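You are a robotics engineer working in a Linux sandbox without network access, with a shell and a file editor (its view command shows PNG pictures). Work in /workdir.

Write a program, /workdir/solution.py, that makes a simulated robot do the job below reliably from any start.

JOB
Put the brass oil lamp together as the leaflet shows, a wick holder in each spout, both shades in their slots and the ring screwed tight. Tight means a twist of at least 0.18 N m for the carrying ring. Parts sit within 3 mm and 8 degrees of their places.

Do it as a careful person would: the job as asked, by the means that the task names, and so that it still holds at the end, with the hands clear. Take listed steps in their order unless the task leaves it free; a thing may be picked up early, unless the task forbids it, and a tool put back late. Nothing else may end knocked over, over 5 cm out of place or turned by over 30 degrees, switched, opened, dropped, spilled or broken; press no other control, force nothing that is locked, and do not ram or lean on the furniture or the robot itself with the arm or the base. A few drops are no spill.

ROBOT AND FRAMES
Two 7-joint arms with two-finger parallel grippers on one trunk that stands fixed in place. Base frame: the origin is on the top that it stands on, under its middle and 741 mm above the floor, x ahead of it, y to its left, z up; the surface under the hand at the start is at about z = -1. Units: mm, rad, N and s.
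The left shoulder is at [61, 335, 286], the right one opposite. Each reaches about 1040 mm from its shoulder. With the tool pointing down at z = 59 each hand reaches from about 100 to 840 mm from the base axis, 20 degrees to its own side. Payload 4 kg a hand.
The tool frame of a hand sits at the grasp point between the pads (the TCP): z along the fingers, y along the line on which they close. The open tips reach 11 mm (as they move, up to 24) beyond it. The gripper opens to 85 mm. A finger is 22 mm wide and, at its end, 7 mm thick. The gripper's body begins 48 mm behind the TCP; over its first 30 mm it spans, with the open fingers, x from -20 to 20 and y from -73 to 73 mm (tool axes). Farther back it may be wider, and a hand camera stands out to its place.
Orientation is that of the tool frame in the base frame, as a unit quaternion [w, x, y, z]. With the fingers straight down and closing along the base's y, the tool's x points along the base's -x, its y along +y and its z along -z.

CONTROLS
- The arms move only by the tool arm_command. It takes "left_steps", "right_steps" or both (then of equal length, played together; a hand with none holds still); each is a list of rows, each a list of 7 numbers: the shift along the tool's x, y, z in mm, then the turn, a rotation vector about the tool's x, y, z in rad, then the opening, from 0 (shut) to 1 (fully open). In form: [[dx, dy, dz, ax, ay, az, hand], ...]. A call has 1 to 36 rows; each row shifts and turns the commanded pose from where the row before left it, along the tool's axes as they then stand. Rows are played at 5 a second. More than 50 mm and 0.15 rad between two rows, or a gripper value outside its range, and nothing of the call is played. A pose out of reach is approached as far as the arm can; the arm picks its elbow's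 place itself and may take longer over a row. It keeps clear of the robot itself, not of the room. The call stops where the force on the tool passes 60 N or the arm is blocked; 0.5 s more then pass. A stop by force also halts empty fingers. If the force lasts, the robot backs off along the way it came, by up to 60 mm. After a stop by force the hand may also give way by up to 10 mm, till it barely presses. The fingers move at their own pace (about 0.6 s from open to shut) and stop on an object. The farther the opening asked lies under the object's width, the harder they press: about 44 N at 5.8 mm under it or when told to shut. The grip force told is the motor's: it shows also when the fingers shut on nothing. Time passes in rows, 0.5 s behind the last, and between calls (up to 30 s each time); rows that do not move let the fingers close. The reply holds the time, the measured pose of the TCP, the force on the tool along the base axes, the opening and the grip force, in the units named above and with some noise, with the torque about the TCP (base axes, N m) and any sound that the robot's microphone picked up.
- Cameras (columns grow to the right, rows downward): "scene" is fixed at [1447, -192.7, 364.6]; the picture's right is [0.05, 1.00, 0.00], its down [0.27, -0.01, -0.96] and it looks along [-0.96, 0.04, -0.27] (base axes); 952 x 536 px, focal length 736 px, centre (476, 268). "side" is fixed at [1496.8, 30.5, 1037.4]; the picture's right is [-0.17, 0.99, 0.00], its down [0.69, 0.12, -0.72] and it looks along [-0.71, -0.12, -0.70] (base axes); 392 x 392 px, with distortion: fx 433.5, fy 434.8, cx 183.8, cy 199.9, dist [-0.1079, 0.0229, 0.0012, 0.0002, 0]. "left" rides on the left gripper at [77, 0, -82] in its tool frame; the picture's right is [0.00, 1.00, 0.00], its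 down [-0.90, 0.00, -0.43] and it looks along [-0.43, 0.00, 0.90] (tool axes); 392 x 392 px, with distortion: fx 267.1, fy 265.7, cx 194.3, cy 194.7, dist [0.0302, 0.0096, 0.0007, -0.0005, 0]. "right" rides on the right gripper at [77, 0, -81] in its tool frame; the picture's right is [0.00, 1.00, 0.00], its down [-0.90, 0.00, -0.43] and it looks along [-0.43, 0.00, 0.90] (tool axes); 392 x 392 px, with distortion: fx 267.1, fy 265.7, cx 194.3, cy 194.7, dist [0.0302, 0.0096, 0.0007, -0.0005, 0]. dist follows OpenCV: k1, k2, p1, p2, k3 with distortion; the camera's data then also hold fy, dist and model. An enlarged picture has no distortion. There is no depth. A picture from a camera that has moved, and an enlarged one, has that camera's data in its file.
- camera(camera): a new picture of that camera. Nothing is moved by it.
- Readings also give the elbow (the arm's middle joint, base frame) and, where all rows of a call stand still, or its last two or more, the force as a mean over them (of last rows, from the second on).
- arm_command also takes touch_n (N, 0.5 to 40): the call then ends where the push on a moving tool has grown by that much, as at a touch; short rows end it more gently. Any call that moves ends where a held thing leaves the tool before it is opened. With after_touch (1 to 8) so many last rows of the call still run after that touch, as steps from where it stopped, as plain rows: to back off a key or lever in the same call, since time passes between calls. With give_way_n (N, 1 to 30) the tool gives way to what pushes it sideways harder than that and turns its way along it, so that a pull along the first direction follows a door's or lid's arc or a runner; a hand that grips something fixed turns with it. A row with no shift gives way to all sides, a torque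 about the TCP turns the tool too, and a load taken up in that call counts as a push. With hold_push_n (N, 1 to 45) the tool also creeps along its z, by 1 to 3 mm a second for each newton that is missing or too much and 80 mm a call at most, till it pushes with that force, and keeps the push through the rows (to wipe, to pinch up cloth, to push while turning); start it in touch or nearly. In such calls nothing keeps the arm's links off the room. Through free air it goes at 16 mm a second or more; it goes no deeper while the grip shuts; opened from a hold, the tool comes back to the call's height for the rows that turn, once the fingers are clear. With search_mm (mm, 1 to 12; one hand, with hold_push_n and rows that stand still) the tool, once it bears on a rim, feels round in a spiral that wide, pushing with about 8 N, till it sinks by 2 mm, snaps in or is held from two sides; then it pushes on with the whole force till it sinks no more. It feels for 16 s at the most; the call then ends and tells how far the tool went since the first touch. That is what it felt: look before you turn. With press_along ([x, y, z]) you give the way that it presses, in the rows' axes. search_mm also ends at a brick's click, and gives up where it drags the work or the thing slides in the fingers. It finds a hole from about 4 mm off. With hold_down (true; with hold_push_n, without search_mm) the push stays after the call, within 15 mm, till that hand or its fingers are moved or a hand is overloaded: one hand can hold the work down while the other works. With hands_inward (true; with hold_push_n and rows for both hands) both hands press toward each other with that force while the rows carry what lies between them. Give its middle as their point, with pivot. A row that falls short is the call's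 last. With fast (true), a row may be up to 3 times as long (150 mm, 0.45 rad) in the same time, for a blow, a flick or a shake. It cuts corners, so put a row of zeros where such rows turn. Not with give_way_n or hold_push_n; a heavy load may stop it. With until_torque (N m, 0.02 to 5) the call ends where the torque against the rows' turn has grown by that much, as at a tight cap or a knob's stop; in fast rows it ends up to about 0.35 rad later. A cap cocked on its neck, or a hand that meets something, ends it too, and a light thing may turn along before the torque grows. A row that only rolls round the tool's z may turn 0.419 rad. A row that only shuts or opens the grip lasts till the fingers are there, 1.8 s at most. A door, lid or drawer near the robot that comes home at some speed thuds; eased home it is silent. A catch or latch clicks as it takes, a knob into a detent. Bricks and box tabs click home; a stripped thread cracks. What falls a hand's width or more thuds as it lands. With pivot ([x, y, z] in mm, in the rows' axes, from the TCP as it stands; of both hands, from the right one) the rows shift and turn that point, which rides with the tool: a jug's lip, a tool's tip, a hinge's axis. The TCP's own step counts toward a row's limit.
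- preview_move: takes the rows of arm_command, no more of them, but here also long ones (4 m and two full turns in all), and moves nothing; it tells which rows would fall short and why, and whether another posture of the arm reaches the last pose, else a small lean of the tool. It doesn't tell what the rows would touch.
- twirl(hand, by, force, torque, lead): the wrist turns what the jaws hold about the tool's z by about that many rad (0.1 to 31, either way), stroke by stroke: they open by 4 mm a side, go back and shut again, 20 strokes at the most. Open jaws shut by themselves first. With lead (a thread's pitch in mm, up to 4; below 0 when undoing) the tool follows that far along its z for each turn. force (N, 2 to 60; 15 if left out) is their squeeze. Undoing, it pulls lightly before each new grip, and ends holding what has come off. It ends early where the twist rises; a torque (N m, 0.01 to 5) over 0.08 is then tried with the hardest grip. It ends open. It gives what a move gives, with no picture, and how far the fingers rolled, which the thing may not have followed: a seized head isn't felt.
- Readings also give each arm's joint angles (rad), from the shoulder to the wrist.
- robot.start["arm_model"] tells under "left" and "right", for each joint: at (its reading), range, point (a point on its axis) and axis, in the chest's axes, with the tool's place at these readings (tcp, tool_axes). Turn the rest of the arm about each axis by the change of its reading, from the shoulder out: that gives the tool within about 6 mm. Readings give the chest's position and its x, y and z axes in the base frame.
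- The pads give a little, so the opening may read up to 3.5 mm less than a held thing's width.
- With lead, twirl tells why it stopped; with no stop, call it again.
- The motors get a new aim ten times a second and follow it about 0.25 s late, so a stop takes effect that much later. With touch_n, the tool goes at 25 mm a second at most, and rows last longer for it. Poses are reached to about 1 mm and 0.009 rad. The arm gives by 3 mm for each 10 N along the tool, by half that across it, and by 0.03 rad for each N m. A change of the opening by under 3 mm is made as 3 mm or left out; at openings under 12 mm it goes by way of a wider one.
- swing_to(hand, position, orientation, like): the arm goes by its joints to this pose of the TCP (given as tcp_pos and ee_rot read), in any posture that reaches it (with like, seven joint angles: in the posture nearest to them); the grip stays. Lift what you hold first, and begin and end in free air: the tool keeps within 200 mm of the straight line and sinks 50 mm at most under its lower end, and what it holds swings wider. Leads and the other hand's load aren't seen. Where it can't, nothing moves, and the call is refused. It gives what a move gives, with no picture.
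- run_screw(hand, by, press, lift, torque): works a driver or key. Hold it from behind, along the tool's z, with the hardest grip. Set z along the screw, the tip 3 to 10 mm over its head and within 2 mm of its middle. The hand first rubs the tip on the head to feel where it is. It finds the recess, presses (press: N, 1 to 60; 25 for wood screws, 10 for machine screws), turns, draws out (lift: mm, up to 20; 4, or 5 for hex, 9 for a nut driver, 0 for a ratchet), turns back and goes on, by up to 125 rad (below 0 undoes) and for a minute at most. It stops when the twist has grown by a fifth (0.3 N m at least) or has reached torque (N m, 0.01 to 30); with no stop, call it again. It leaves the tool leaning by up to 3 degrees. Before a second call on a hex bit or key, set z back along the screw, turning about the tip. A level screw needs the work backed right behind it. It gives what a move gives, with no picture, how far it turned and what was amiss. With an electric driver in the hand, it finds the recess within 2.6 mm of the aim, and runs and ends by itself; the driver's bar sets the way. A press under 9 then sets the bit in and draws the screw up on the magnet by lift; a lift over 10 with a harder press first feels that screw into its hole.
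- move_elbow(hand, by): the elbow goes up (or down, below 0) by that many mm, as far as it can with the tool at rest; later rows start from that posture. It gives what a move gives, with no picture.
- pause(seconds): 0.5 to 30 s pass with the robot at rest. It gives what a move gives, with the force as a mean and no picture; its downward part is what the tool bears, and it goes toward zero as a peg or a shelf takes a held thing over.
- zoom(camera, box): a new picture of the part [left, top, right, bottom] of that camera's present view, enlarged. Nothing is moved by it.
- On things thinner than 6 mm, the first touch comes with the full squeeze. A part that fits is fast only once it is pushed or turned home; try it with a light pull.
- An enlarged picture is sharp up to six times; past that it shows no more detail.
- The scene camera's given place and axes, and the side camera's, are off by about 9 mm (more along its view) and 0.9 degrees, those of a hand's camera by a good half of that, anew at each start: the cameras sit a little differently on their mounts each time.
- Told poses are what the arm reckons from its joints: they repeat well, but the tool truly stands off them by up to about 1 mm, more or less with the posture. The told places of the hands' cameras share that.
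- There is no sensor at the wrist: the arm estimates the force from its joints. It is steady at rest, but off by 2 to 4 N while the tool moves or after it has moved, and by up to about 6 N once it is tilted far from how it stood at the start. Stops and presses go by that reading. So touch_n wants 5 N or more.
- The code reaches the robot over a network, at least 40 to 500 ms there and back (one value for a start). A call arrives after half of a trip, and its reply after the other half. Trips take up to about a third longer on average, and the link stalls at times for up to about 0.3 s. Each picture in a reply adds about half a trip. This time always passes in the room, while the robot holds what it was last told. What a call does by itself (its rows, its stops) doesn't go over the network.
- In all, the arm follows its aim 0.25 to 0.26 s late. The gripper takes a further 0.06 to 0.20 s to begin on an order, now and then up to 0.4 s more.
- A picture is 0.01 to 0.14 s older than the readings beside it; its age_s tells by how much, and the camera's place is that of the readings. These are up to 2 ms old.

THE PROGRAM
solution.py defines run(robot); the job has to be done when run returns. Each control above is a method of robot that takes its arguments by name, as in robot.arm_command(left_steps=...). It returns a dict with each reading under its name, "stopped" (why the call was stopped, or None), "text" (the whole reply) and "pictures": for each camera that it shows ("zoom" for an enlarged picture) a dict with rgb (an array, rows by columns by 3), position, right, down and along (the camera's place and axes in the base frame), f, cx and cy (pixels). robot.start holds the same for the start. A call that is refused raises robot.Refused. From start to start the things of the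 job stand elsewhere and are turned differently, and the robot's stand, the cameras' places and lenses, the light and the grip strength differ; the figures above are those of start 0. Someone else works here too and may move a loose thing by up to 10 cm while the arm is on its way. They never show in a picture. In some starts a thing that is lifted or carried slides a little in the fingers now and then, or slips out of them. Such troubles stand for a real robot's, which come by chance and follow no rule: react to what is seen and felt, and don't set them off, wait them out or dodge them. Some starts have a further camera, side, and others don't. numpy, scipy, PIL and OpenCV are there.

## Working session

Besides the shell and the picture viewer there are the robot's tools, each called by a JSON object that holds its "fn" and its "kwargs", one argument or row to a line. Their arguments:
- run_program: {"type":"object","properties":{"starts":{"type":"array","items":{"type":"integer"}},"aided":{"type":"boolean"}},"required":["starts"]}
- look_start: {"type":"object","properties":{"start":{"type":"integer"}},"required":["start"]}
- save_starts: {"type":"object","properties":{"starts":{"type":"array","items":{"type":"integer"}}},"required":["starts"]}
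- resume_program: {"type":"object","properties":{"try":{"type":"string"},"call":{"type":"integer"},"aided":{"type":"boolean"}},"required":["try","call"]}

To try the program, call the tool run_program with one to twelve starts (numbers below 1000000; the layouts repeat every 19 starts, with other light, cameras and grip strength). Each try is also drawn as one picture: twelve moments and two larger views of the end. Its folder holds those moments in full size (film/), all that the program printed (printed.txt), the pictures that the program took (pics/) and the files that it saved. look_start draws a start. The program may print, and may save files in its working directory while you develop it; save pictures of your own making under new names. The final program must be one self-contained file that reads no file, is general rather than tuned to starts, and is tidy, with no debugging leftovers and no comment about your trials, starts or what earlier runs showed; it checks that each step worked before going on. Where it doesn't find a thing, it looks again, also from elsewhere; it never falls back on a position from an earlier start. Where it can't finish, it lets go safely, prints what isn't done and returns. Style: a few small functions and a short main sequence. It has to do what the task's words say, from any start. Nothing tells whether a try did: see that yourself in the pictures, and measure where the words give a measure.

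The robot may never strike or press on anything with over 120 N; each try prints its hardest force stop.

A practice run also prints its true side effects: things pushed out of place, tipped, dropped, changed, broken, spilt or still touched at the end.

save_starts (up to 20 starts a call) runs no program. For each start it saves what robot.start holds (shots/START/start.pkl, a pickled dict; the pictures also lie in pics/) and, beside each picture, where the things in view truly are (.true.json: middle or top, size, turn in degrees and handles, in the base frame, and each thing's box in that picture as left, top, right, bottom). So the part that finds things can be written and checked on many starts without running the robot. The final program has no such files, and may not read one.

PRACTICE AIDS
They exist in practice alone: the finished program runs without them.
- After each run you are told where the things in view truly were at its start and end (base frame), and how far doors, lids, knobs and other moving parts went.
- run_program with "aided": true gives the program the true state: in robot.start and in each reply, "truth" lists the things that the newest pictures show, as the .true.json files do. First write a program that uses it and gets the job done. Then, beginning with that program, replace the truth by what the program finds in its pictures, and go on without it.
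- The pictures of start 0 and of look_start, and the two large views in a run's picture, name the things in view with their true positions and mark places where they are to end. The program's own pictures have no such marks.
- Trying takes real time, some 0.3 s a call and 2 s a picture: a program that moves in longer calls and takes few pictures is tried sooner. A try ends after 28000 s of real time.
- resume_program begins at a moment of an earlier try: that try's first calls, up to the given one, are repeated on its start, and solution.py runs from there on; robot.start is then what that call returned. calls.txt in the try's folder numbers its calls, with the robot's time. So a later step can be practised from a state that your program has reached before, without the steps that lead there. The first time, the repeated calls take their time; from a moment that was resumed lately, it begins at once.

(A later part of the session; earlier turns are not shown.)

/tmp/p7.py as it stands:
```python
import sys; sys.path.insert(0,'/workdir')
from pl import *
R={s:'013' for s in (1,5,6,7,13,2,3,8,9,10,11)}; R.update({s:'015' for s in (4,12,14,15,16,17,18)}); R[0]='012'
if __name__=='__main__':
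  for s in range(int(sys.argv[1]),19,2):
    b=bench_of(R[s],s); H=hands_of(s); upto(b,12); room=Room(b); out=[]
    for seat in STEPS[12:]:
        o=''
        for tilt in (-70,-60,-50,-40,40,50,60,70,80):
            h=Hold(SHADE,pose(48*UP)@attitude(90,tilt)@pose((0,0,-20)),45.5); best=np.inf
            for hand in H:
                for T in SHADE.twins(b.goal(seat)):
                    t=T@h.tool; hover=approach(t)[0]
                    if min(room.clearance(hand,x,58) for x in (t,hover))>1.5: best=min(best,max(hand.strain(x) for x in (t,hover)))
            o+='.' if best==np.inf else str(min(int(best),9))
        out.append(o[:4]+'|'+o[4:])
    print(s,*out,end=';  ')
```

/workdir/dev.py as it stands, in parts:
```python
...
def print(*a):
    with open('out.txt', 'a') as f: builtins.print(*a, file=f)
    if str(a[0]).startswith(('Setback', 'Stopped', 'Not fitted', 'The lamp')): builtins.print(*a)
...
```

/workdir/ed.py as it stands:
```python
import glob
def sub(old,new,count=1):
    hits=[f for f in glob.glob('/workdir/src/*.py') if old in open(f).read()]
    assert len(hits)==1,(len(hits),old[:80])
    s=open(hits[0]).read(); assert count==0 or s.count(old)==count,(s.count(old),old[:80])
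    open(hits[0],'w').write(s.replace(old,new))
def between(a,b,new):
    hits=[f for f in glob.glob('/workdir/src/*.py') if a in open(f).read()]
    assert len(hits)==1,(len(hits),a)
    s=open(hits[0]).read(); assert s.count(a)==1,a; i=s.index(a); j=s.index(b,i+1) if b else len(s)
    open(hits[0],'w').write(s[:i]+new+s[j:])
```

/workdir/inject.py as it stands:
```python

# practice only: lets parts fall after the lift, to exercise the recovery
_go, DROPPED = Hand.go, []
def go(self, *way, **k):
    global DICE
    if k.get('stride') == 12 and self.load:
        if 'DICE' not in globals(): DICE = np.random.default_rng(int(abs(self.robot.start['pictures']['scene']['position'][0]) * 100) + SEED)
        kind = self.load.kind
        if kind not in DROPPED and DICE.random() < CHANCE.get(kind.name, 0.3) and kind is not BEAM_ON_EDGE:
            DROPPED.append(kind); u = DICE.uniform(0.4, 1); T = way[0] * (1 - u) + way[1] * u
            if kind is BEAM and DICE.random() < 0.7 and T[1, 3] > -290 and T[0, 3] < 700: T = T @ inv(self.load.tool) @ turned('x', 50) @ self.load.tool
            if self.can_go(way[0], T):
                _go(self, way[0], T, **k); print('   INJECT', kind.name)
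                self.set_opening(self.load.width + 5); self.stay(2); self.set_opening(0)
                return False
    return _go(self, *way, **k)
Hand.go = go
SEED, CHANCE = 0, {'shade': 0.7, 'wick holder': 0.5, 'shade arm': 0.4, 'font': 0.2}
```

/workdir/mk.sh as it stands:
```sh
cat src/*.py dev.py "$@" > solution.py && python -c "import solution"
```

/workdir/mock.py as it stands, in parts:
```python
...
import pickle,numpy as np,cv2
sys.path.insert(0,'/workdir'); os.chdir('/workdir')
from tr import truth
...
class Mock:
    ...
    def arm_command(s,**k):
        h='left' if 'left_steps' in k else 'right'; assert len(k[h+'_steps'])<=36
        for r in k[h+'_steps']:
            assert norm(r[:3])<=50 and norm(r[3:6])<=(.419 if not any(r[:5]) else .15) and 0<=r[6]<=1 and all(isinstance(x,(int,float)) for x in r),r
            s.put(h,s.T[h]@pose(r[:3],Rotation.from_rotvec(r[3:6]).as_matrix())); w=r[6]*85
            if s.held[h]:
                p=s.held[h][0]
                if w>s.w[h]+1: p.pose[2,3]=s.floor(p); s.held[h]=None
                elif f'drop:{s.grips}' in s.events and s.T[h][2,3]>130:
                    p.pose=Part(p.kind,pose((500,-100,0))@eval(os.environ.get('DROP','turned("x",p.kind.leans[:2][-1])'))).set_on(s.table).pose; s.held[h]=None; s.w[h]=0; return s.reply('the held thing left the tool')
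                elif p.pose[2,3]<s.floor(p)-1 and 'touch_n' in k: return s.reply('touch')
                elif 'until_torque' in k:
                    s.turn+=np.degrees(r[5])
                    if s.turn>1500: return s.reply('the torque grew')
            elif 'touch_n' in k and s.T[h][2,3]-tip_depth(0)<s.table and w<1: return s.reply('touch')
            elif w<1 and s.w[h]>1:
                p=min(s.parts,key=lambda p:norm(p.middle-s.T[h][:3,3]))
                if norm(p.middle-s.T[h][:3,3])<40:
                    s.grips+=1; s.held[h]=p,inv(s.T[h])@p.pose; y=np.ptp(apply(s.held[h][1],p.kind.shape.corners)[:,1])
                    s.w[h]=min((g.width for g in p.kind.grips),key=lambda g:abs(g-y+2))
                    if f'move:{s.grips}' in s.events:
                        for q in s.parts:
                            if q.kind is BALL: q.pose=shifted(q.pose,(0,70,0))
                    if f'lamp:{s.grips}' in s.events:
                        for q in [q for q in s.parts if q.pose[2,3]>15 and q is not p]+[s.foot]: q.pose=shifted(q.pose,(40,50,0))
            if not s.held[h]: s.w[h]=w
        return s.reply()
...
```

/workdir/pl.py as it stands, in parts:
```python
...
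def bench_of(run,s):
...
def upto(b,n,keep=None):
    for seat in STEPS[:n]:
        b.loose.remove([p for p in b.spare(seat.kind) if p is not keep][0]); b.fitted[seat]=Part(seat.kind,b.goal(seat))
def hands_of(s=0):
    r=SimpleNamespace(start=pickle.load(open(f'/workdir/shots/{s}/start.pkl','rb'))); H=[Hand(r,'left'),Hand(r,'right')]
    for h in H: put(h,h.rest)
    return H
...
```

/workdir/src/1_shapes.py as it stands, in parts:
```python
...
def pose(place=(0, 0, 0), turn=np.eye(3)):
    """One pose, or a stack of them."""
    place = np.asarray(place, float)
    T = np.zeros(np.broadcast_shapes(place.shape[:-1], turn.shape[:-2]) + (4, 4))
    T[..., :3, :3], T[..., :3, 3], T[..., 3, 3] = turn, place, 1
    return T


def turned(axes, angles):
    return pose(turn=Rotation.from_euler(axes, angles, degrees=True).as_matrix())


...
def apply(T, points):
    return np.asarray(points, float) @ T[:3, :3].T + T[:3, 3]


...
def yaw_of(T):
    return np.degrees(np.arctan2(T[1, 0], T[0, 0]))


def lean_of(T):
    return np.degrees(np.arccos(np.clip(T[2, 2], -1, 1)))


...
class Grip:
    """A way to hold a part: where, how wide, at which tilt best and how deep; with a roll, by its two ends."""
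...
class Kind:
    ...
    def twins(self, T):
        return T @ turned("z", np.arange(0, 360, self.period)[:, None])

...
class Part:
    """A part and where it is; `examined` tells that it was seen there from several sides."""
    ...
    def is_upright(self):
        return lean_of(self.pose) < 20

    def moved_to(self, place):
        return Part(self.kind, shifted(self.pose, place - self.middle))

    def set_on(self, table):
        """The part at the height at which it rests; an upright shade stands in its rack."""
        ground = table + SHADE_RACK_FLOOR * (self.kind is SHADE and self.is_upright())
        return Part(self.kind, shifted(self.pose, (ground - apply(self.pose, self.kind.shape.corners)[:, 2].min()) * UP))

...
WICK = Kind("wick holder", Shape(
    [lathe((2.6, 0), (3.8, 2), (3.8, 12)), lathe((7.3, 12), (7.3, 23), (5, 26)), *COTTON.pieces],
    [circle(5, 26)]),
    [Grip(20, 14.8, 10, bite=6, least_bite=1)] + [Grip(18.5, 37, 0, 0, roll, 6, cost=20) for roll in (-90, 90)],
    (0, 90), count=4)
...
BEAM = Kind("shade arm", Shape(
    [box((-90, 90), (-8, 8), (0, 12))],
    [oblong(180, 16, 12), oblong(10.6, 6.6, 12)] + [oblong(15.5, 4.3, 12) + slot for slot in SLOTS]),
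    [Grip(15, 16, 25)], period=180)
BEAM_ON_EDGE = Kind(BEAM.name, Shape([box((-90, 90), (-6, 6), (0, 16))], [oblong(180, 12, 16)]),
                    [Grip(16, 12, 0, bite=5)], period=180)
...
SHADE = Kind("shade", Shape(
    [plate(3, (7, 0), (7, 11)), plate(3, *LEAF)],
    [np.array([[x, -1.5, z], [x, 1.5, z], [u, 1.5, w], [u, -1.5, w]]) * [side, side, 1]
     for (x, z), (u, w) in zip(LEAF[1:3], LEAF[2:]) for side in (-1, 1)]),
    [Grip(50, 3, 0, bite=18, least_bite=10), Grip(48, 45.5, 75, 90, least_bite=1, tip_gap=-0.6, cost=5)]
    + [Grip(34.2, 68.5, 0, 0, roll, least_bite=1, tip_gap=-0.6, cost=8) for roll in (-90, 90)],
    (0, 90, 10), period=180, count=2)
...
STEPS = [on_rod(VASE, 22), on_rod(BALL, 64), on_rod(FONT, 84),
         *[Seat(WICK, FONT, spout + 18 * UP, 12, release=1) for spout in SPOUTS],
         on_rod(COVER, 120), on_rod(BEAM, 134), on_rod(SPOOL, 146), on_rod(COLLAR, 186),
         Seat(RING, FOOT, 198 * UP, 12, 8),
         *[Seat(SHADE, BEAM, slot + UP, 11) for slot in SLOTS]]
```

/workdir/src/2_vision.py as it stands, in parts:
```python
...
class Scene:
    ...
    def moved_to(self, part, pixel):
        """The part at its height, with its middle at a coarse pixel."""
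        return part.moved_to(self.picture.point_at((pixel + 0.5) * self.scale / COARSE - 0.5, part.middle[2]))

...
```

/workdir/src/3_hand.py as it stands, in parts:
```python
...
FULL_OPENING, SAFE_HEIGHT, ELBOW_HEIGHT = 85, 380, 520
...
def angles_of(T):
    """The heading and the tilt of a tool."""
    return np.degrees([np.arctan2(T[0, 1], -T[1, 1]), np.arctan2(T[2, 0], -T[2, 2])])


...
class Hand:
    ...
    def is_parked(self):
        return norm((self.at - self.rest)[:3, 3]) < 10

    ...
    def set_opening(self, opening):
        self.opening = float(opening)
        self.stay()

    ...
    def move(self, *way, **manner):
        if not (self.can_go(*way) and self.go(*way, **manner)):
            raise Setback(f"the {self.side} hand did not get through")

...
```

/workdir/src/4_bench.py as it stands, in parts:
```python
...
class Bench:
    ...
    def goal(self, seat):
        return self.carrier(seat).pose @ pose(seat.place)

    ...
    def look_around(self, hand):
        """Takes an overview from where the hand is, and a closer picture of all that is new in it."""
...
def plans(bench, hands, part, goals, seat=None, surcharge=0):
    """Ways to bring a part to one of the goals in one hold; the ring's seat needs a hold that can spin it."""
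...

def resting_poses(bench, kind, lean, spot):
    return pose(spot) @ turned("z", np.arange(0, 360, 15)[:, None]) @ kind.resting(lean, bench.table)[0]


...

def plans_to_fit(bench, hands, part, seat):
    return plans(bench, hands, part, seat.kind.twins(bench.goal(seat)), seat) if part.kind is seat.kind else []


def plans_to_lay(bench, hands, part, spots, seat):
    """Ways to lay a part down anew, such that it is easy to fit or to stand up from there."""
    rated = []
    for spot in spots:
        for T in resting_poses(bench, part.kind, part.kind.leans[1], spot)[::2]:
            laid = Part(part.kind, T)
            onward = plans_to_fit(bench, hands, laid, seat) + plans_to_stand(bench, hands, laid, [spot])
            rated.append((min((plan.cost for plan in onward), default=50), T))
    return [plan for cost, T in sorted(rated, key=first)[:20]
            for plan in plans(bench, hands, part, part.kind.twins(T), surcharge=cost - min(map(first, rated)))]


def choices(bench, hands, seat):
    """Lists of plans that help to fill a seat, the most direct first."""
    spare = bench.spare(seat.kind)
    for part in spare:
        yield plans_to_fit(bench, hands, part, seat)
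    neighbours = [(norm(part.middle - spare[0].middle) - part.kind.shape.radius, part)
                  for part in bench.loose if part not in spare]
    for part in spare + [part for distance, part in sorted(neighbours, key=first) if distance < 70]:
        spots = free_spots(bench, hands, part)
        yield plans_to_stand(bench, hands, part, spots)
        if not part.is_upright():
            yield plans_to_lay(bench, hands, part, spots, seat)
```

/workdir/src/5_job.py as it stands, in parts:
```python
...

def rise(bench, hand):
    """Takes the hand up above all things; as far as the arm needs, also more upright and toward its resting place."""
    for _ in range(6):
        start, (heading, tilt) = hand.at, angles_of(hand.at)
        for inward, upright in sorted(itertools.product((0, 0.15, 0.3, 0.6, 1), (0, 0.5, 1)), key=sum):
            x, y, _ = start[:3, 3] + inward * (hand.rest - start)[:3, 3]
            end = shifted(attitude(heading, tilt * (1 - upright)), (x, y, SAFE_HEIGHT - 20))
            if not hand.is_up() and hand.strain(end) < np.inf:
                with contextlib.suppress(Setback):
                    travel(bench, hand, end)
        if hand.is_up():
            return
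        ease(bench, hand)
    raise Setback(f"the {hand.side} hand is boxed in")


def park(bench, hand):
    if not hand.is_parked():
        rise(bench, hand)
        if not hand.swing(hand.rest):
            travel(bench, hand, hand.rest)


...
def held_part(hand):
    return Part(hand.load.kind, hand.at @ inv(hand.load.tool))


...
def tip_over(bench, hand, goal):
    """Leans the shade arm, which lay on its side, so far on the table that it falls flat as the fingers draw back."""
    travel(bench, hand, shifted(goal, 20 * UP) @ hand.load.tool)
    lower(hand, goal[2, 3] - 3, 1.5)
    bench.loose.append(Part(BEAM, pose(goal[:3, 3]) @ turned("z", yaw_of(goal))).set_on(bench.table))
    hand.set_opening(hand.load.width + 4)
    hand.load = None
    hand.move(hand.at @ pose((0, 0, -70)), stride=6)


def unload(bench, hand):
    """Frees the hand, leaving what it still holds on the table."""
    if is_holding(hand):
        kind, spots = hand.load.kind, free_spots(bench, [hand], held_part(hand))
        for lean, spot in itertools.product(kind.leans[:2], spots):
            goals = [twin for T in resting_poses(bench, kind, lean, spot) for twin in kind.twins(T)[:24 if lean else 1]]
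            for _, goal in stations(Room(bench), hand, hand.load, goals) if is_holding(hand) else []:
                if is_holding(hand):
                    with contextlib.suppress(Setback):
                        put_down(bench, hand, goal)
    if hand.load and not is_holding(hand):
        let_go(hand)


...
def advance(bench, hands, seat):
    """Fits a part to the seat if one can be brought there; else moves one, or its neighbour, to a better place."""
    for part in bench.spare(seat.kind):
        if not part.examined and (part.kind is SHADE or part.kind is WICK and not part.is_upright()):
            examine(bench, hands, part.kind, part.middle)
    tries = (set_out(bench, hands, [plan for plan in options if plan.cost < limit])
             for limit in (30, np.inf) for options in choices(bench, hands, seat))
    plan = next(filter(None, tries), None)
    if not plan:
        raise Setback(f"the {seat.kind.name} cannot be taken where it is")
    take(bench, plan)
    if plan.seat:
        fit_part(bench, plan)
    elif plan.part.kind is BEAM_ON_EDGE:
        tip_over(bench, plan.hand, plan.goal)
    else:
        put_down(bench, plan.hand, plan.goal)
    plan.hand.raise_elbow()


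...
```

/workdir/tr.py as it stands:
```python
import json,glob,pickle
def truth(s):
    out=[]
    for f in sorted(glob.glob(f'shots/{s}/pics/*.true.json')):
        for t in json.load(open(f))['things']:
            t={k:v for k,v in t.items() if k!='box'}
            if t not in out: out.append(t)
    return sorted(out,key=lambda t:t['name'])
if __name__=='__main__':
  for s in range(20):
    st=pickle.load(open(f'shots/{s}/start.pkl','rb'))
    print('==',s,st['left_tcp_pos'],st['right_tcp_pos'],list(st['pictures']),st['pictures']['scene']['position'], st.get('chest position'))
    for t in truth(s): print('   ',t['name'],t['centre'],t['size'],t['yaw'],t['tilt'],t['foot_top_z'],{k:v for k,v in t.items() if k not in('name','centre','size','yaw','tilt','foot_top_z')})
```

```bash
cd /workdir && python - <<'E'
import sys; sys.path.insert(0,'/workdir')
from ed import *
sub('''        return T @ turned("z", np.arange(0, 360, self.period)[:, None])''','''        """The poses that look the same; those of a round part on its side begin with a level one."""
        level = np.degrees(np.arctan2(-T[2, 0], T[2, 1])) if self.period < 90 and lean_of(T) > 20 else 0
        return T @ turned("z", level + np.arange(0, 360, self.period)[:, None])''')
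s=open('mock.py').read()
s=s.replace("elif f'drop:{s.grips}' in s.events and s.T[h][2,3]>130:","elif (f'drop:{s.grips}' in s.events or 'drop:'+p.kind.name in s.events) and s.T[h][2,3]>130:\n                    s.events=[e for e in s.events if e!='drop:'+p.kind.name]")
open('mock.py','w').write(s)
E
grep -A40 "examined carry" /tmp/mock12/out.txt | grep -v "^#" | cut -c1-140 | head -12; grep -A4 "examined wick" /tmp/mock6/out.txt | cut -c1-150 | grep -v "^#";  grep "plan wick" /tmp/mock6/out.txt | tail -1
cat > /tmp/p8.py <<'E'
import sys; sys.path.insert(0,'/workdir'); sys.path.insert(0,'/tmp')
from p7 import *
def rep(b,H,seat,tag):
    t0=time.time()
    for i,o in enumerate(choices(b,H,seat)):
        if o:
            p=min(o,key=lambda p:p.cost); print(tag,i,len(o),p.part.kind.name,'fit' if p.seat else 'aside',round(p.cost),p.hand.side,angles_of(p.start@p.hold.tool).round(),angles_of(p.goal@p.hold.tool).round(),p.hold.width,round(time.time()-t0))
            if p.cost<30: return
    print(tag,'end',round(time.time()-t0))
if sys.argv[1]=='w':
    b=bench_of('013',6); H=hands_of(6); w=[p for p in b.loose if p.kind is WICK and lean_of(p.pose)>20][0]
    upto(b,6,w); rep(b,H,STEPS[6],'wick')
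else:
  for s in (1,14):
    for T in (turned('y',85),turned('y',126),turned('y',157),turned('x',90)):
        b=bench_of(R[s],s); H=hands_of(s); upto(b,13); sh=b.loose[0]; sh.pose=Part(SHADE,sh.pose@pose((0,-65,0))@T).moved_to(apply(sh.pose,(0,-65,0))).set_on(b.table).pose
        rep(b,H,STEPS[13],f'{s} {lean_of(T):.0f}')
E
timeout 500 python /tmp/p8.py w & timeout 500 python /tmp/p8.py s; wait
```

```text
   examined carrying ring [ 522.27 -106.79    5.47] [ 498.98 -100.48   29.52] [-179.97   53.59 -179.93]  pic 79
== carrying ring [ 498.98 -100.48   29.52] [-179.97   53.59 -179.93] cpu 141 call 565
   plans 0
   plans 0
   plans 0
   plans 0
   plans 0
   plans 0
   !! advance the carrying ring cannot be taken where it is
Setback: the carrying ring cannot be taken where it is.
   table -9.5 foot [ 429.01 -133.21   -9.53] [-50.06   0.     0.  ] puzzles [[483.0, -238.0, 8.0]] missing [] [('shade', 388, 80, 0), ('shad
== carrying ring [ 498.98 -100.48   29.52] [-179.97   53.59 -179.93] cpu 214 call 587
   examined wick holder [ 96.84 -29.     1.39] [ 90.72 -48.97   1.5 ] [-21.16  86.01 -95.2 ]  pic 44
   plans 493
   plan wick holder fit 14 right take [ 73.96 -40.37] leave [98.92 50.  ] w 14.8 [-6.82 -0.   34.96]
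wick 2 112 wick holder aside 18 left [74. 20.] [60. 20.] 14.8 65
1 85 end 28
1 126 end 28
1 157 end 32
1 90 0 23 shade fit 15 right [ 17. -20.] [180.  70.] 45.5 0
14 85 0 1 shade fit 15 right [128. -15.] [-60.  70.] 3 0
14 126 end 28
14 157 end 30
14 90 0 16 shade fit 15 left [ 38. -25.] [-150.   65.] 45.5 0
```

```bash
cd /workdir && python - <<'E'
import sys; sys.path.insert(0,'/workdir')
from ed import *
sub("Grip(34.2, 68.5, 0, 0, roll, least_bite=1","Grip(34.2, 68.5, 0, 0, roll, 3, least_bite=1")
sub('''    def moved_to(self, place):''','''    def is_on_edge(self):
        return self.kind is BEAM_ON_EDGE or self.kind is SHADE and not self.is_upright() and abs(self.pose[2, 1]) < 0.5

    def moved_to(self, place):''')
between("def resting_poses","def plans_to_fit",'''def resting_poses(bench, kind, turn, spot):
    """The poses of a part that is so turned on a spot of the table, facing all ways."""
    resting = Part(kind, turn).moved_to(np.zeros(3)).set_on(bench.table)
    return pose(spot) @ turned("z", np.arange(0, 360, 15)[:, None]) @ resting.pose


def plans_to_stand(bench, hands, part, spots):
    """Ways to stand a part upright on one of the spots; one that is on its edge is leaned past its balance."""
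    turn = pose()
    if part.is_on_edge():
        facing = np.degrees(np.arctan2(part.pose[0, 1], part.pose[1, 1]))
        turn = turned("zx", [facing, 25 if part.kind is SHADE else 52]) @ part.pose
    elif part.kind is SHADE:
        return []
    return [plan for spot in spots for plan in plans(bench, hands, part, resting_poses(bench, part.kind, turn, spot))]


''')
sub("resting_poses(bench, part.kind, part.kind.leans[1], spot)",'resting_poses(bench, part.kind, turned("x", part.kind.leans[1]), spot)')
sub("        if not part.is_upright():\n            yield plans_to_lay","        if not part.is_upright() and len(part.kind.leans) > 1:\n            yield plans_to_lay")
sub('''            goals = [twin for T in resting_poses(bench, kind, lean, spot) for twin in kind.twins(T)[:24 if lean else 1]]
''','''            goals = [twin for T in resting_poses(bench, kind, turned("x", lean), spot)
                     for twin in kind.twins(T)[:24 if lean else 1]]
''')
sub('''    """Leans the shade arm, which lay on its side, so far on the table that it falls flat as the fingers draw back."""''','''    """Leans a part that stood on its edge so far on the table that it falls flat as the fingers draw back."""''')
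sub('''    bench.loose.append(Part(BEAM, pose(goal[:3, 3]) @ turned("z", yaw_of(goal))).set_on(bench.table))
''','')
sub('''    hand.move(hand.at @ pose((0, 0, -70)), stride=6)
''','''    hand.move(hand.at @ pose((0, 0, -70)), stride=6)
    look_down(bench, hand)
''')
sub("    elif plan.part.kind is BEAM_ON_EDGE:","    elif Part(plan.part.kind, plan.goal).is_on_edge():")
sub('''def park(bench''','''def look_down(bench, hand):
    rise(bench, hand)
    hand.set_opening(FULL_OPENING)
    bench.look_around(hand)


def park(bench''')
sub('''            rise(bench, hand)
            if not hand.load and not hand.is_parked():
                hand.set_opening(FULL_OPENING)
                bench.look_around(hand)
''','''            rise(bench, hand)
            if not hand.load and not hand.is_parked():
                look_down(bench, hand)
''')
s=open('/tmp/p8.py').read()
s=s.replace("turned('x',90)):","turned('zx',[26,90]),turned('x',106)):")
open('/tmp/p8.py','w').write(s)
E
sh mk.sh; timeout 500 python /tmp/p8.py s & (DROP='turned("y",126)' timeout 560 python mock.py 12 drop:shade 2>&1 | tail -4); wait;  grep -E "examined|located|plan (shade (fit|aside)|wick.*aside)|real" /tmp/mock12/out.txt | sed -E 's/ +/ /g' | cut -c1-150
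```

```text
1 85 1 809 shade aside 13 right [107. -15.] [ 90. -15.] 3 6
1 126 1 570 shade aside 17 right [107. -11.] [105. -11.] 3 5
1 157 1 1566 shade aside 20 right [107. -12.] [105. -12.] 3 8
1 90 0 12 shade fit 26 left [-163.   45.] [ -0. -45.] 45.5 0
1 106 0 11 shade fit 15 left [ 17. -36.] [180.  70.] 45.5 0
14 85 0 1 shade fit 15 right [128. -15.] [-60.  70.] 3 0
14 126 1 597 shade aside 17 right [128. -16.] [150. -16.] 3 5
14 157 1 1596 shade aside 21 right [128. -17.] [150. -17.] 3 8
14 90 0 11 shade fit 26 left [-142.   40.] [ 30. -50.] 45.5 0
14 106 0 7 shade fit 14 left [ 38. -36.] [-150.   70.] 45.5 0
Setback: the right hand did not get through.
The lamp is put together.
 located 3 0.94 [388.29 79.17 -2.49] [131. 0.05 -0.01]
 examined shade [387.72 79.65 32.79] [388.29 79.17 -3.52] [131. 0.05 -0.01] pic 79
 located 3 0.95 [341.36 133.1 -2.45] [131.04 -0.01 0.01]
 examined shade [340.9 133.4 32.77] [341.36 133.1 -3.53] [131.04 -0.01 0.01] pic 82
 plan shade fit 5 right take [131. -0.05] leave [129.75 0. ] w 3 [ 0. -0. 56.54]
 plan shade fit 4 right take [131.04 0.01] leave [129.75 0. ] w 3 [ 0. -0. 56.54]
 located 3 0.95 [ 498.81 -100.45 39.52] [ -0.08 -54.17 -179.96]
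 examined shade [ 535.27 -106.45 5.47] [ 498.81 -100.45 38.44] [ -0.08 -54.17 -179.96] pic 93
 plan shade aside 19 right take [179.95 20.83] leave [135. 20.83] w 3 [48.3 0. -3.9]
 located 3 0.93 [284.93 56.67 35.71] [-14.38 -47.01 140.93]
 examined shade [299.71 30.63 5.47] [284.93 56.67 34.46] [-14.38 -47.01 140.93] pic 99
 plan shade aside 16 left take [27.65 44.57] leave [ 0.84 18.78] w 68.5 [ -8. -34.2 13.66]
 located 3 0.95 [498.09 203.84 23.68] [-13.33 -30.77 115.9 ]
 examined shade [500. 170. 8.64] [498.09 203.84 22.25] [-13.33 -30.77 115.9 ] pic 104
 plan shade aside 13 right take [ 0.63 33.5 ] leave [60. 0.] w 68.5 [ -8. -34.2 13.66]
 located 3 0.93 [247.96 147.02 -6.87] [-119.97 -0.86 -89.68]
 examined shade [280. 130. -8.03] [247.96 147.02 -7.86] [-119.97 -0.86 -89.68] pic 115
 plan shade fit 22 right take [-29.97 -44.68] leave [39.77 45. ] w 45.5 [-25.44 -0. 53.3 ]
real 263 cpu 264
```

```bash
cd /workdir && python - <<'E'
s=open('inject.py').read()
s=s.replace("if kind not in DROPPED and DICE.random() < CHANCE.get(kind.name, 0.3) and kind is not BEAM_ON_EDGE:","if DROPPED.count(kind) < {SHADE: 3, WICK: 2}.get(kind, 1) and held_part(self).is_upright() and DICE.random() < CHANCE.get(kind.name, 0.0) and kind is not BEAM_ON_EDGE:")
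s=s[:s.index('SEED, CHANCE')]+"SEED, CHANCE = 1, {'shade': 1, 'wick holder': 0.2}\n"
open('inject.py','w').write(s)
E
sh mk.sh inject.py; timeout 500 python mock.py 3 | tail -3
```

```text
Setback: the shade is not in the hand.
Setback: the shade is not in the hand.
The lamp is put together.
```

{"fn": "run_program", "kwargs": {
  "starts": [63,26,12,14,18,20,34,4],
  "aided": true
}}

```text
start 63: the program ran to its end; ended at 3214 s after 2627 calls; force stops 0; side effects: lamp vase on the floor; picture: runs/018_start63/film.png
truly, at the start (base frame, mm): lamp foot middle [364.0, -155.0, 98.0], turned -36.0 degrees; vase turning middle [577.0, -18.0, 14.0], turned -81.0 degrees; ball turning middle [6.0, 123.0, 3.0], turned -93.0 degrees; oil font middle [670.0, -306.0, 11.0], turned 38.0 degrees; wick holder middle [91.0, -48.0, 1.0], turned 164.0 degrees; wick holder middle [290.0, -24.0, 12.0], turned 58.0 degrees; wick holder middle [454.0, -65.0, 12.0], turned 57.0 degrees; wick holder middle [326.0, 166.0, 12.0], turned -43.0 degrees; font cover middle [502.0, -242.0, 0.0], turned 10.0 degrees; shade arm middle [697.0, -123.0, -1.0], turned -20.0 degrees; lamp shade middle [263.0, 64.0, 33.0], turned 144.0 degrees; lamp shade middle [205.0, 106.0, 33.0], turned 144.0 degrees; spool turning middle [389.0, 6.0, 13.0], turned 145.0 degrees; wooden collar middle [35.0, 182.0, -1.0], turned 38.0 degrees; carrying ring middle [260.0, 198.0, 1.0], turned 164.0 degrees; oil lamp leaflet middle [458.0, -507.0, 126.0], turned 149.0 degrees
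truly, at the end (base frame, mm): lamp foot middle [364.0, -155.0, 98.0], turned -36.0 degrees; vase turning middle [1409.0, 991.0, -727.0], turned -129.0 degrees; ball turning middle [6.0, 123.0, 3.0], turned -93.0 degrees; oil font middle [670.0, -306.0, 11.0], turned 38.0 degrees; wick holder middle [91.0, -48.0, 1.0], turned 164.0 degrees; wick holder middle [290.0, -24.0, 12.0], turned 58.0 degrees; wick holder middle [409.0, -67.0, 1.0], turned 93.0 degrees; wick holder middle [326.0, 166.0, 12.0], turned -43.0 degrees; font cover middle [502.0, -242.0, 0.0], turned 10.0 degrees; shade arm middle [697.0, -123.0, -1.0], turned -20.0 degrees; lamp shade middle [263.0, 64.0, 33.0], turned 144.0 degrees; lamp shade middle [205.0, 106.0, 33.0], turned 144.0 degrees; spool turning middle [389.0, 6.0, 13.0], turned 145.0 degrees; wooden collar middle [35.0, 182.0, -1.0], turned 38.0 degrees; carrying ring middle [260.0, 198.0, 1.0], turned 164.0 degrees; oil lamp leaflet middle [458.0, -507.0, 126.0], turned 149.0 degrees
Setback: the left hand did not get through.
Not fitted: vase, ball, font, wick holder, wick holder, wick holder, wick holder, font cover, shade arm, spool, collar, carrying ring, shade, shade.

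start 26: the program ran to its end; ended at 3082 s after 1740 calls; force stops 0; side effects: none; picture: runs/018_start26/film.png
truly, at the start (base frame, mm): lamp foot middle [535.0, -120.0, 104.0], turned -65.0 degrees; vase turning middle [361.0, -16.0, 20.0], turned -75.0 degrees; ball turning middle [394.0, 64.0, 9.0], turned 101.0 degrees; oil font middle [666.0, -237.0, 17.0], turned -150.0 degrees; wick holder middle [66.0, 40.0, 17.0], turned 30.0 degrees; wick holder middle [222.0, 67.0, 17.0], turned 63.0 degrees; wick holder middle [319.0, 74.0, 17.0], turned 77.0 degrees; wick holder middle [213.0, -52.0, 17.0], turned -129.0 degrees; font cover middle [467.0, 149.0, 6.0], turned 89.0 degrees; shade arm middle [578.0, -363.0, 5.0], turned -62.0 degrees; lamp shade middle [253.0, 142.0, 38.0], turned 138.0 degrees; lamp shade middle [199.0, 190.0, 38.0], turned 138.0 degrees; spool turning middle [405.0, -71.0, 19.0], turned 25.0 degrees; wooden collar middle [88.0, 242.0, 5.0], turned -8.0 degrees; carrying ring middle [364.0, 166.0, 7.0], turned -29.0 degrees; oil lamp leaflet middle [415.0, -500.0, 131.0], turned 141.0 degrees
truly, at the end (base frame, mm): lamp foot middle [534.0, -119.0, 104.0], turned -72.0 degrees; vase turning middle [533.0, -119.0, 42.0], turned -99.0 degrees; ball turning middle [535.0, -119.0, 73.0], turned 114.0 degrees; oil font middle [534.0, -118.0, 101.0], turned -73.0 degrees; wick holder middle [505.0, -173.0, 119.0], turned -57.0 degrees; wick holder middle [480.0, -89.0, 119.0], turned -108.0 degrees; wick holder middle [563.0, -63.0, 119.0], turned -119.0 degrees; wick holder middle [589.0, -148.0, 119.0], turned -157.0 degrees; font cover middle [534.0, -119.0, 126.0], turned 90.0 degrees; shade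 arm middle [534.0, -119.0, 139.0], turned -74.0 degrees; lamp shade middle [525.0, -45.0, 4.0], turned 105.0 degrees; lamp shade middle [514.0, -49.0, 168.0], turned 106.0 degrees; spool turning middle [535.0, -119.0, 165.0], turned 11.0 degrees; wooden collar middle [535.0, -119.0, 191.0], turned -36.0 degrees; carrying ring middle [534.0, -119.0, 224.0], turned -143.0 degrees; oil lamp leaflet middle [415.0, -500.0, 131.0], turned 141.0 degrees
Setback: the wick holder is not in the hand.
Setback: the wick holder is not in the hand.
Setback: the shade does not sit in its place.
Setback: the shade is not in the hand.
Setback: the hand did not get to the shade.
Setback: the hand did not get to the shade.
Setback: the shade is not in the hand.
Setback: the shade cannot be taken where it is.
Setback: the shade cannot be taken where it is.
Setback: the shade cannot be taken where it is.
Setback: the shade cannot be taken where it is.
Setback: the shade cannot be taken where it is.
Setback: the shade cannot be taken where it is.
Setback: the shade cannot be taken where it is.
Setback: the shade cannot be taken where it is.
Setback: the shade cannot be taken where it is.
Setback: the shade cannot be taken where it is.
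Setback: the shade cannot be taken where it is.
Not fitted: shade.

start 12: the program ran to its end; ended at 1890 s after 1197 calls; force stops 0; side effects: none; picture: runs/018_start12/film.png
truly, at the start (base frame, mm): lamp foot middle [429.0, -133.0, 96.0], turned 130.0 degrees; vase turning middle [593.0, -163.0, 12.0], turned -92.0 degrees; ball turning middle [341.0, -38.0, 1.0], turned -130.0 degrees; oil font middle [514.0, -300.0, 9.0], turned 73.0 degrees; wick holder middle [246.0, 159.0, 9.0], turned 153.0 degrees; wick holder middle [262.0, 235.0, 9.0], turned 164.0 degrees; wick holder middle [245.0, -45.0, 9.0], turned -132.0 degrees; wick holder middle [322.0, -101.0, 9.0], turned -42.0 degrees; font cover middle [706.0, -280.0, -2.0], turned 48.0 degrees; shade arm middle [565.0, -410.0, -3.0], turned 43.0 degrees; lamp shade middle [389.0, 80.0, 30.0], turned 131.0 degrees; lamp shade middle [342.0, 134.0, 30.0], turned 131.0 degrees; spool turning middle [345.0, -288.0, 11.0], turned -173.0 degrees; wooden collar middle [124.0, 255.0, -3.0], turned 79.0 degrees; carrying ring middle [177.0, 126.0, -1.0], turned 62.0 degrees; oil lamp leaflet middle [299.0, -520.0, 123.0], turned 133.0 degrees
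truly, at the end (base frame, mm): lamp foot middle [429.0, -133.0, 96.0], turned 129.0 degrees; vase turning middle [430.0, -133.0, 34.0], turned -108.0 degrees; ball turning middle [430.0, -132.0, 65.0], turned -138.0 degrees; oil font middle [429.0, -133.0, 93.0], turned 128.0 degrees; wick holder middle [368.0, -125.0, 111.0], turned 147.0 degrees; wick holder middle [422.0, -194.0, 111.0], turned 172.0 degrees; wick holder middle [437.0, -71.0, 111.0], turned -154.0 degrees; wick holder middle [491.0, -140.0, 111.0], turned -33.0 degrees; font cover middle [429.0, -132.0, 117.0], turned 56.0 degrees; shade arm middle [429.0, -133.0, 130.0], turned 130.0 degrees; lamp shade middle [383.0, -79.0, 160.0], turned 129.0 degrees; lamp shade middle [476.0, -188.0, 160.0], turned 131.0 degrees; spool turning middle [429.0, -133.0, 156.0], turned -178.0 degrees; wooden collar middle [429.0, -134.0, 182.0], turned 59.0 degrees; carrying ring middle [429.0, -133.0, 216.0], turned 84.0 degrees; oil lamp leaflet middle [299.0, -520.0, 123.0], turned 133.0 degrees
Setback: the font is not in the hand.
Setback: the shade is not in the hand.
Setback: the shade is not as it was.
The lamp is put together.

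start 14: the program ran to its end; ended at 2036 s after 1513 calls; force stops 0; side effects: none; picture: runs/018_start14/film.png
truly, at the start (base frame, mm): lamp foot middle [326.0, -198.0, 103.0], turned 120.0 degrees; vase turning middle [366.0, -368.0, 19.0], turned 66.0 degrees; ball turning middle [344.0, -58.0, 8.0], turned -69.0 degrees; oil font middle [460.0, -525.0, 16.0], turned 62.0 degrees; wick holder middle [253.0, -6.0, 17.0], turned -124.0 degrees; wick holder middle [115.0, 227.0, 17.0], turned 77.0 degrees; wick holder middle [272.0, -91.0, 17.0], turned 5.0 degrees; wick holder middle [189.0, -179.0, 17.0], turned -88.0 degrees; font cover middle [445.0, -345.0, 5.0], turned -176.0 degrees; shade arm middle [562.0, -266.0, 4.0], turned 121.0 degrees; lamp shade middle [223.0, 65.0, 38.0], turned 128.0 degrees; lamp shade middle [179.0, 122.0, 38.0], turned 128.0 degrees; spool turning middle [221.0, -246.0, 18.0], turned 24.0 degrees; wooden collar middle [268.0, 106.0, 4.0], turned 23.0 degrees; carrying ring middle [342.0, 27.0, 6.0], turned 9.0 degrees; oil lamp leaflet middle [229.0, -583.0, 131.0], turned 129.0 degrees
truly, at the end (base frame, mm): lamp foot middle [326.0, -197.0, 103.0], turned 119.0 degrees; vase turning middle [325.0, -198.0, 41.0], turned 93.0 degrees; ball turning middle [326.0, -198.0, 72.0], turned -65.0 degrees; oil font middle [326.0, -197.0, 100.0], turned 119.0 degrees; wick holder middle [267.0, -181.0, 119.0], turned -125.0 degrees; wick holder middle [386.0, -214.0, 119.0], turned 137.0 degrees; wick holder middle [309.0, -256.0, 119.0], turned -12.0 degrees; wick holder middle [343.0, -137.0, 119.0], turned -104.0 degrees; font cover middle [327.0, -197.0, 125.0], turned -178.0 degrees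; shade arm middle [326.0, -198.0, 138.0], turned 118.0 degrees; lamp shade middle [360.0, -261.0, 168.0], turned 118.0 degrees; lamp shade middle [292.0, -134.0, 168.0], turned 118.0 degrees; spool turning middle [326.0, -197.0, 164.0], turned 22.0 degrees; wooden collar middle [326.0, -198.0, 190.0], turned 36.0 degrees; carrying ring middle [326.0, -197.0, 223.0], turned 77.0 degrees; oil lamp leaflet middle [229.0, -583.0, 131.0], turned 129.0 degrees
Setback: the shade is not in the hand.
Setback: the shade is not in the hand.
Setback: the shade is not in the hand.
The lamp is put together.

start 18: the program ran to its end; ended at 4677 s after 3228 calls; force stops 1, the hardest at 73 N; side effects: none; picture: runs/018_start18/film.png
truly, at the start (base frame, mm): lamp foot middle [378.0, -207.0, 103.0], turned 107.0 degrees; vase turning middle [496.0, -354.0, 19.0], turned 163.0 degrees; ball turning middle [302.0, 9.0, 8.0], turned -153.0 degrees; oil font middle [549.0, -494.0, 16.0], turned 81.0 degrees; wick holder middle [304.0, 116.0, 16.0], turned -46.0 degrees; wick holder middle [328.0, -57.0, 16.0], turned -111.0 degrees; wick holder middle [236.0, -223.0, 16.0], turned -74.0 degrees; wick holder middle [281.0, -77.0, 16.0], turned -113.0 degrees; font cover middle [583.0, -201.0, 5.0], turned -90.0 degrees; shade arm middle [727.0, -432.0, 4.0], turned 167.0 degrees; lamp shade middle [221.0, 67.0, 37.0], turned 158.0 degrees; lamp shade middle [155.0, 95.0, 37.0], turned 158.0 degrees; spool turning middle [249.0, 159.0, 18.0], turned 7.0 degrees; wooden collar middle [473.0, -86.0, 4.0], turned -144.0 degrees; carrying ring middle [390.0, 14.0, 6.0], turned 30.0 degrees; oil lamp leaflet middle [331.0, -597.0, 130.0], turned 139.0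 degrees
truly, at the end (base frame, mm): lamp foot middle [378.0, -208.0, 103.0], turned 108.0 degrees; vase turning middle [377.0, -209.0, 40.0], turned 161.0 degrees; ball turning middle [378.0, -208.0, 71.0], turned -140.0 degrees; oil font middle [378.0, -208.0, 99.0], turned 113.0 degrees; wick holder middle [321.0, -184.0, 118.0], turned -54.0 degrees; wick holder middle [435.0, -232.0, 118.0], turned -6.0 degrees; wick holder middle [355.0, -265.0, 118.0], turned -83.0 degrees; wick holder middle [402.0, -150.0, 118.0], turned -121.0 degrees; font cover middle [379.0, -208.0, 124.0], turned -84.0 degrees; shade arm middle [378.0, -208.0, 137.0], turned 112.0 degrees; lamp shade middle [393.0, -250.0, 166.0], turned -65.0 degrees; lamp shade middle [351.0, -141.0, 167.0], turned 112.0 degrees; spool turning middle [378.0, -208.0, 163.0], turned 34.0 degrees; wooden collar middle [378.0, -208.0, 189.0], turned -138.0 degrees; carrying ring middle [378.0, -208.0, 223.0], turned 58.0 degrees; oil lamp leaflet middle [331.0, -597.0, 130.0], turned 139.0 degrees
Setback: the font is not in the hand.
Setback: the wick holder is not in the hand.
solution.py:1789: UserWarning: Gimbal lock detected. Setting third angle to zero since it is not possible to uniquely determine all angles.
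  try: return f and f(*a)
Setback: the shade is not in the hand.
Setback: the shade is not in the hand.
Setback: the left hand did not get through.
Setback: the shade is no longer there.
Setback: the shade does not go home.
Setback: the shade does not sit in its place.
Not fitted: shade.

start 20: the program ran to its end; ended at 2856 s after 1926 calls; force stops 1, the hardest at 66 N; side effects: none; picture: runs/018_start20/film.png
truly, at the start (base frame, mm): lamp foot middle [171.0, -132.0, 96.0], turned 90.0 degrees; vase turning middle [-2.0, -217.0, 12.0], turned -51.0 degrees; ball turning middle [198.0, 316.0, 1.0], turned 62.0 degrees; oil font middle [177.0, -419.0, 9.0], turned -84.0 degrees; wick holder middle [78.0, -53.0, 9.0], turned -162.0 degrees; wick holder middle [191.0, 261.0, 9.0], turned -110.0 degrees; wick holder middle [165.0, -2.0, 9.0], turned -158.0 degrees; wick holder middle [7.0, -88.0, 9.0], turned -37.0 degrees; font cover middle [286.0, -476.0, -2.0], turned 133.0 degrees; shade arm middle [315.0, -223.0, -3.0], turned -93.0 degrees; lamp shade middle [172.0, 85.0, 30.0], turned 107.0 degrees; lamp shade middle [152.0, 154.0, 30.0], turned 107.0 degrees; spool turning middle [244.0, 238.0, 11.0], turned 154.0 degrees; wooden collar middle [279.0, -53.0, -3.0], turned 21.0 degrees; carrying ring middle [305.0, 317.0, -1.0], turned -137.0 degrees
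truly, at the end (base frame, mm): lamp foot middle [171.0, -132.0, 96.0], turned 90.0 degrees; vase turning middle [170.0, -132.0, 33.0], turned -51.0 degrees; ball turning middle [170.0, -132.0, 64.0], turned 44.0 degrees; oil font middle [171.0, -132.0, 92.0], turned -93.0 degrees; wick holder middle [129.0, -86.0, 111.0], turned 7.0 degrees; wick holder middle [125.0, -174.0, 111.0], turned -21.0 degrees; wick holder middle [212.0, -178.0, 111.0], turned 169.0 degrees; wick holder middle [217.0, -91.0, 111.0], turned -85.0 degrees; font cover middle [170.0, -132.0, 117.0], turned 122.0 degrees; shade arm middle [171.0, -132.0, 130.0], turned -92.0 degrees; lamp shade middle [173.0, -59.0, 160.0], turned 88.0 degrees; lamp shade middle [168.0, -204.0, 160.0], turned -92.0 degrees; spool turning middle [171.0, -132.0, 156.0], turned -164.0 degrees; wooden collar middle [171.0, -132.0, 182.0], turned 34.0 degrees; carrying ring middle [171.0, -132.0, 216.0], turned -136.0 degrees
Setback: the wick holder is not in the hand.
Setback: the wick holder is not in the hand.
solution.py:1789: UserWarning: Gimbal lock detected. Setting third angle to zero since it is not possible to uniquely determine all angles.
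  try: return f and f(*a)
Setback: the shade is not in the hand.
Setback: the shade is not in the hand.
Setback: the shade is not in the hand.
Setback: the shade is not in the hand.
Setback: the shade cannot be taken where it is.
Setback: the shade cannot be taken where it is.
The lamp is put together.

start 34: the program ran to its end; ended at 1630 s after 1158 calls; force stops 0; side effects: none; picture: runs/018_start34/film.png
truly, at the start (base frame, mm): lamp foot middle [426.0, -154.0, 104.0], turned 142.0 degrees; vase turning middle [840.0, -209.0, 20.0], turned 154.0 degrees; ball turning middle [374.0, -27.0, 9.0], turned 29.0 degrees; oil font middle [601.0, -230.0, 17.0], turned 146.0 degrees; wick holder middle [277.0, -200.0, 17.0], turned 74.0 degrees; wick holder middle [49.0, 197.0, 17.0], turned 160.0 degrees; wick holder middle [161.0, -169.0, 17.0], turned 130.0 degrees; wick holder middle [125.0, -58.0, 17.0], turned -22.0 degrees; font cover middle [635.0, -68.0, 6.0], turned -37.0 degrees; shade arm middle [768.0, -319.0, 5.0], turned -42.0 degrees; lamp shade middle [289.0, 5.0, 38.0], turned 143.0 degrees; lamp shade middle [232.0, 48.0, 38.0], turned 143.0 degrees; spool turning middle [201.0, 166.0, 19.0], turned -18.0 degrees; wooden collar middle [511.0, 59.0, 5.0], turned 104.0 degrees; carrying ring middle [334.0, 114.0, 7.0], turned -133.0 degrees; oil lamp leaflet middle [405.0, -464.0, 132.0], turned 153.0 degrees
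truly, at the end (base frame, mm): lamp foot middle [426.0, -154.0, 104.0], turned 141.0 degrees; vase turning middle [427.0, -155.0, 42.0], turned 119.0 degrees; ball turning middle [427.0, -155.0, 73.0], turned 30.0 degrees; oil font middle [427.0, -154.0, 101.0], turned 140.0 degrees; wick holder middle [421.0, -92.0, 119.0], turned 64.0 degrees; wick holder middle [433.0, -216.0, 119.0], turned 180.0 degrees; wick holder middle [489.0, -149.0, 119.0], turned 116.0 degrees; wick holder middle [365.0, -161.0, 119.0], turned -17.0 degrees; font cover middle [427.0, -155.0, 126.0], turned -31.0 degrees; shade arm middle [427.0, -154.0, 139.0], turned -39.0 degrees; lamp shade middle [371.0, -110.0, 168.0], turned 141.0 degrees; lamp shade middle [484.0, -199.0, 168.0], turned -39.0 degrees; spool turning middle [427.0, -154.0, 165.0], turned -12.0 degrees; wooden collar middle [426.0, -154.0, 191.0], turned 109.0 degrees; carrying ring middle [426.0, -154.0, 224.0], turned 86.0 degrees; oil lamp leaflet middle [405.0, -464.0, 132.0], turned 153.0 degrees
Setback: the vase is no longer there.
Setback: the wick holder is not in the hand.
Setback: the shade is not in the hand.
Setback: the shade is not in the hand.
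Setback: the shade is not in the hand.
Setback: the shade is not in the hand.
The lamp is put together.

start 4: the program ran to its end; ended at 1367 s after 1029 calls; force stops 0; side effects: none; picture: runs/018_start4/film.png
truly, at the start (base frame, mm): lamp foot middle [557.0, -281.0, 101.0], turned -157.0 degrees; vase turning middle [699.0, -213.0, 17.0], turned -97.0 degrees; ball turning middle [502.0, 5.0, 6.0], turned -21.0 degrees; oil font middle [716.0, -464.0, 14.0], turned -3.0 degrees; wick holder middle [301.0, 122.0, 14.0], turned -168.0 degrees; wick holder middle [364.0, 100.0, 14.0], turned 22.0 degrees; wick holder middle [290.0, -168.0, 14.0], turned -8.0 degrees; wick holder middle [378.0, 154.0, 14.0], turned -70.0 degrees; font cover middle [365.0, -243.0, 3.0], turned -177.0 degrees; shade arm middle [848.0, -279.0, 2.0], turned 154.0 degrees; lamp shade middle [258.0, 21.0, 35.0], turned 130.0 degrees; lamp shade middle [211.0, 76.0, 35.0], turned 130.0 degrees; spool turning middle [449.0, -69.0, 16.0], turned -60.0 degrees; wooden collar middle [257.0, 196.0, 2.0], turned -56.0 degrees; carrying ring middle [390.0, -135.0, 4.0], turned -76.0 degrees; oil lamp leaflet middle [358.0, -496.0, 128.0], turned 145.0 degrees
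truly, at the end (base frame, mm): lamp foot middle [559.0, -280.0, 101.0], turned -158.0 degrees; vase turning middle [559.0, -280.0, 38.0], turned -110.0 degrees; ball turning middle [559.0, -281.0, 69.0], turned -19.0 degrees; oil font middle [559.0, -280.0, 97.0], turned 22.0 degrees; wick holder middle [584.0, -224.0, 116.0], turned -160.0 degrees; wick holder middle [616.0, -305.0, 116.0], turned 15.0 degrees; wick holder middle [503.0, -256.0, 116.0], turned 0.0 degrees; wick holder middle [534.0, -336.0, 116.0], turned -78.0 degrees; font cover middle [559.0, -280.0, 122.0], turned 174.0 degrees; shade arm middle [559.0, -280.0, 135.0], turned -159.0 degrees; lamp shade middle [625.0, -253.0, 165.0], turned -158.0 degrees; lamp shade middle [492.0, -305.0, 165.0], turned 21.0 degrees; spool turning middle [559.0, -279.0, 161.0], turned -54.0 degrees; wooden collar middle [559.0, -280.0, 187.0], turned -49.0 degrees; carrying ring middle [559.0, -280.0, 221.0], turned -49.0 degrees; oil lamp leaflet middle [358.0, -496.0, 128.0], turned 145.0 degrees
Setback: the wick holder is not in the hand.
Setback: the shade is not in the hand.
Setback: the shade is not in the hand.
Setback: the shade is not in the hand.
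The lamp is put together.
```

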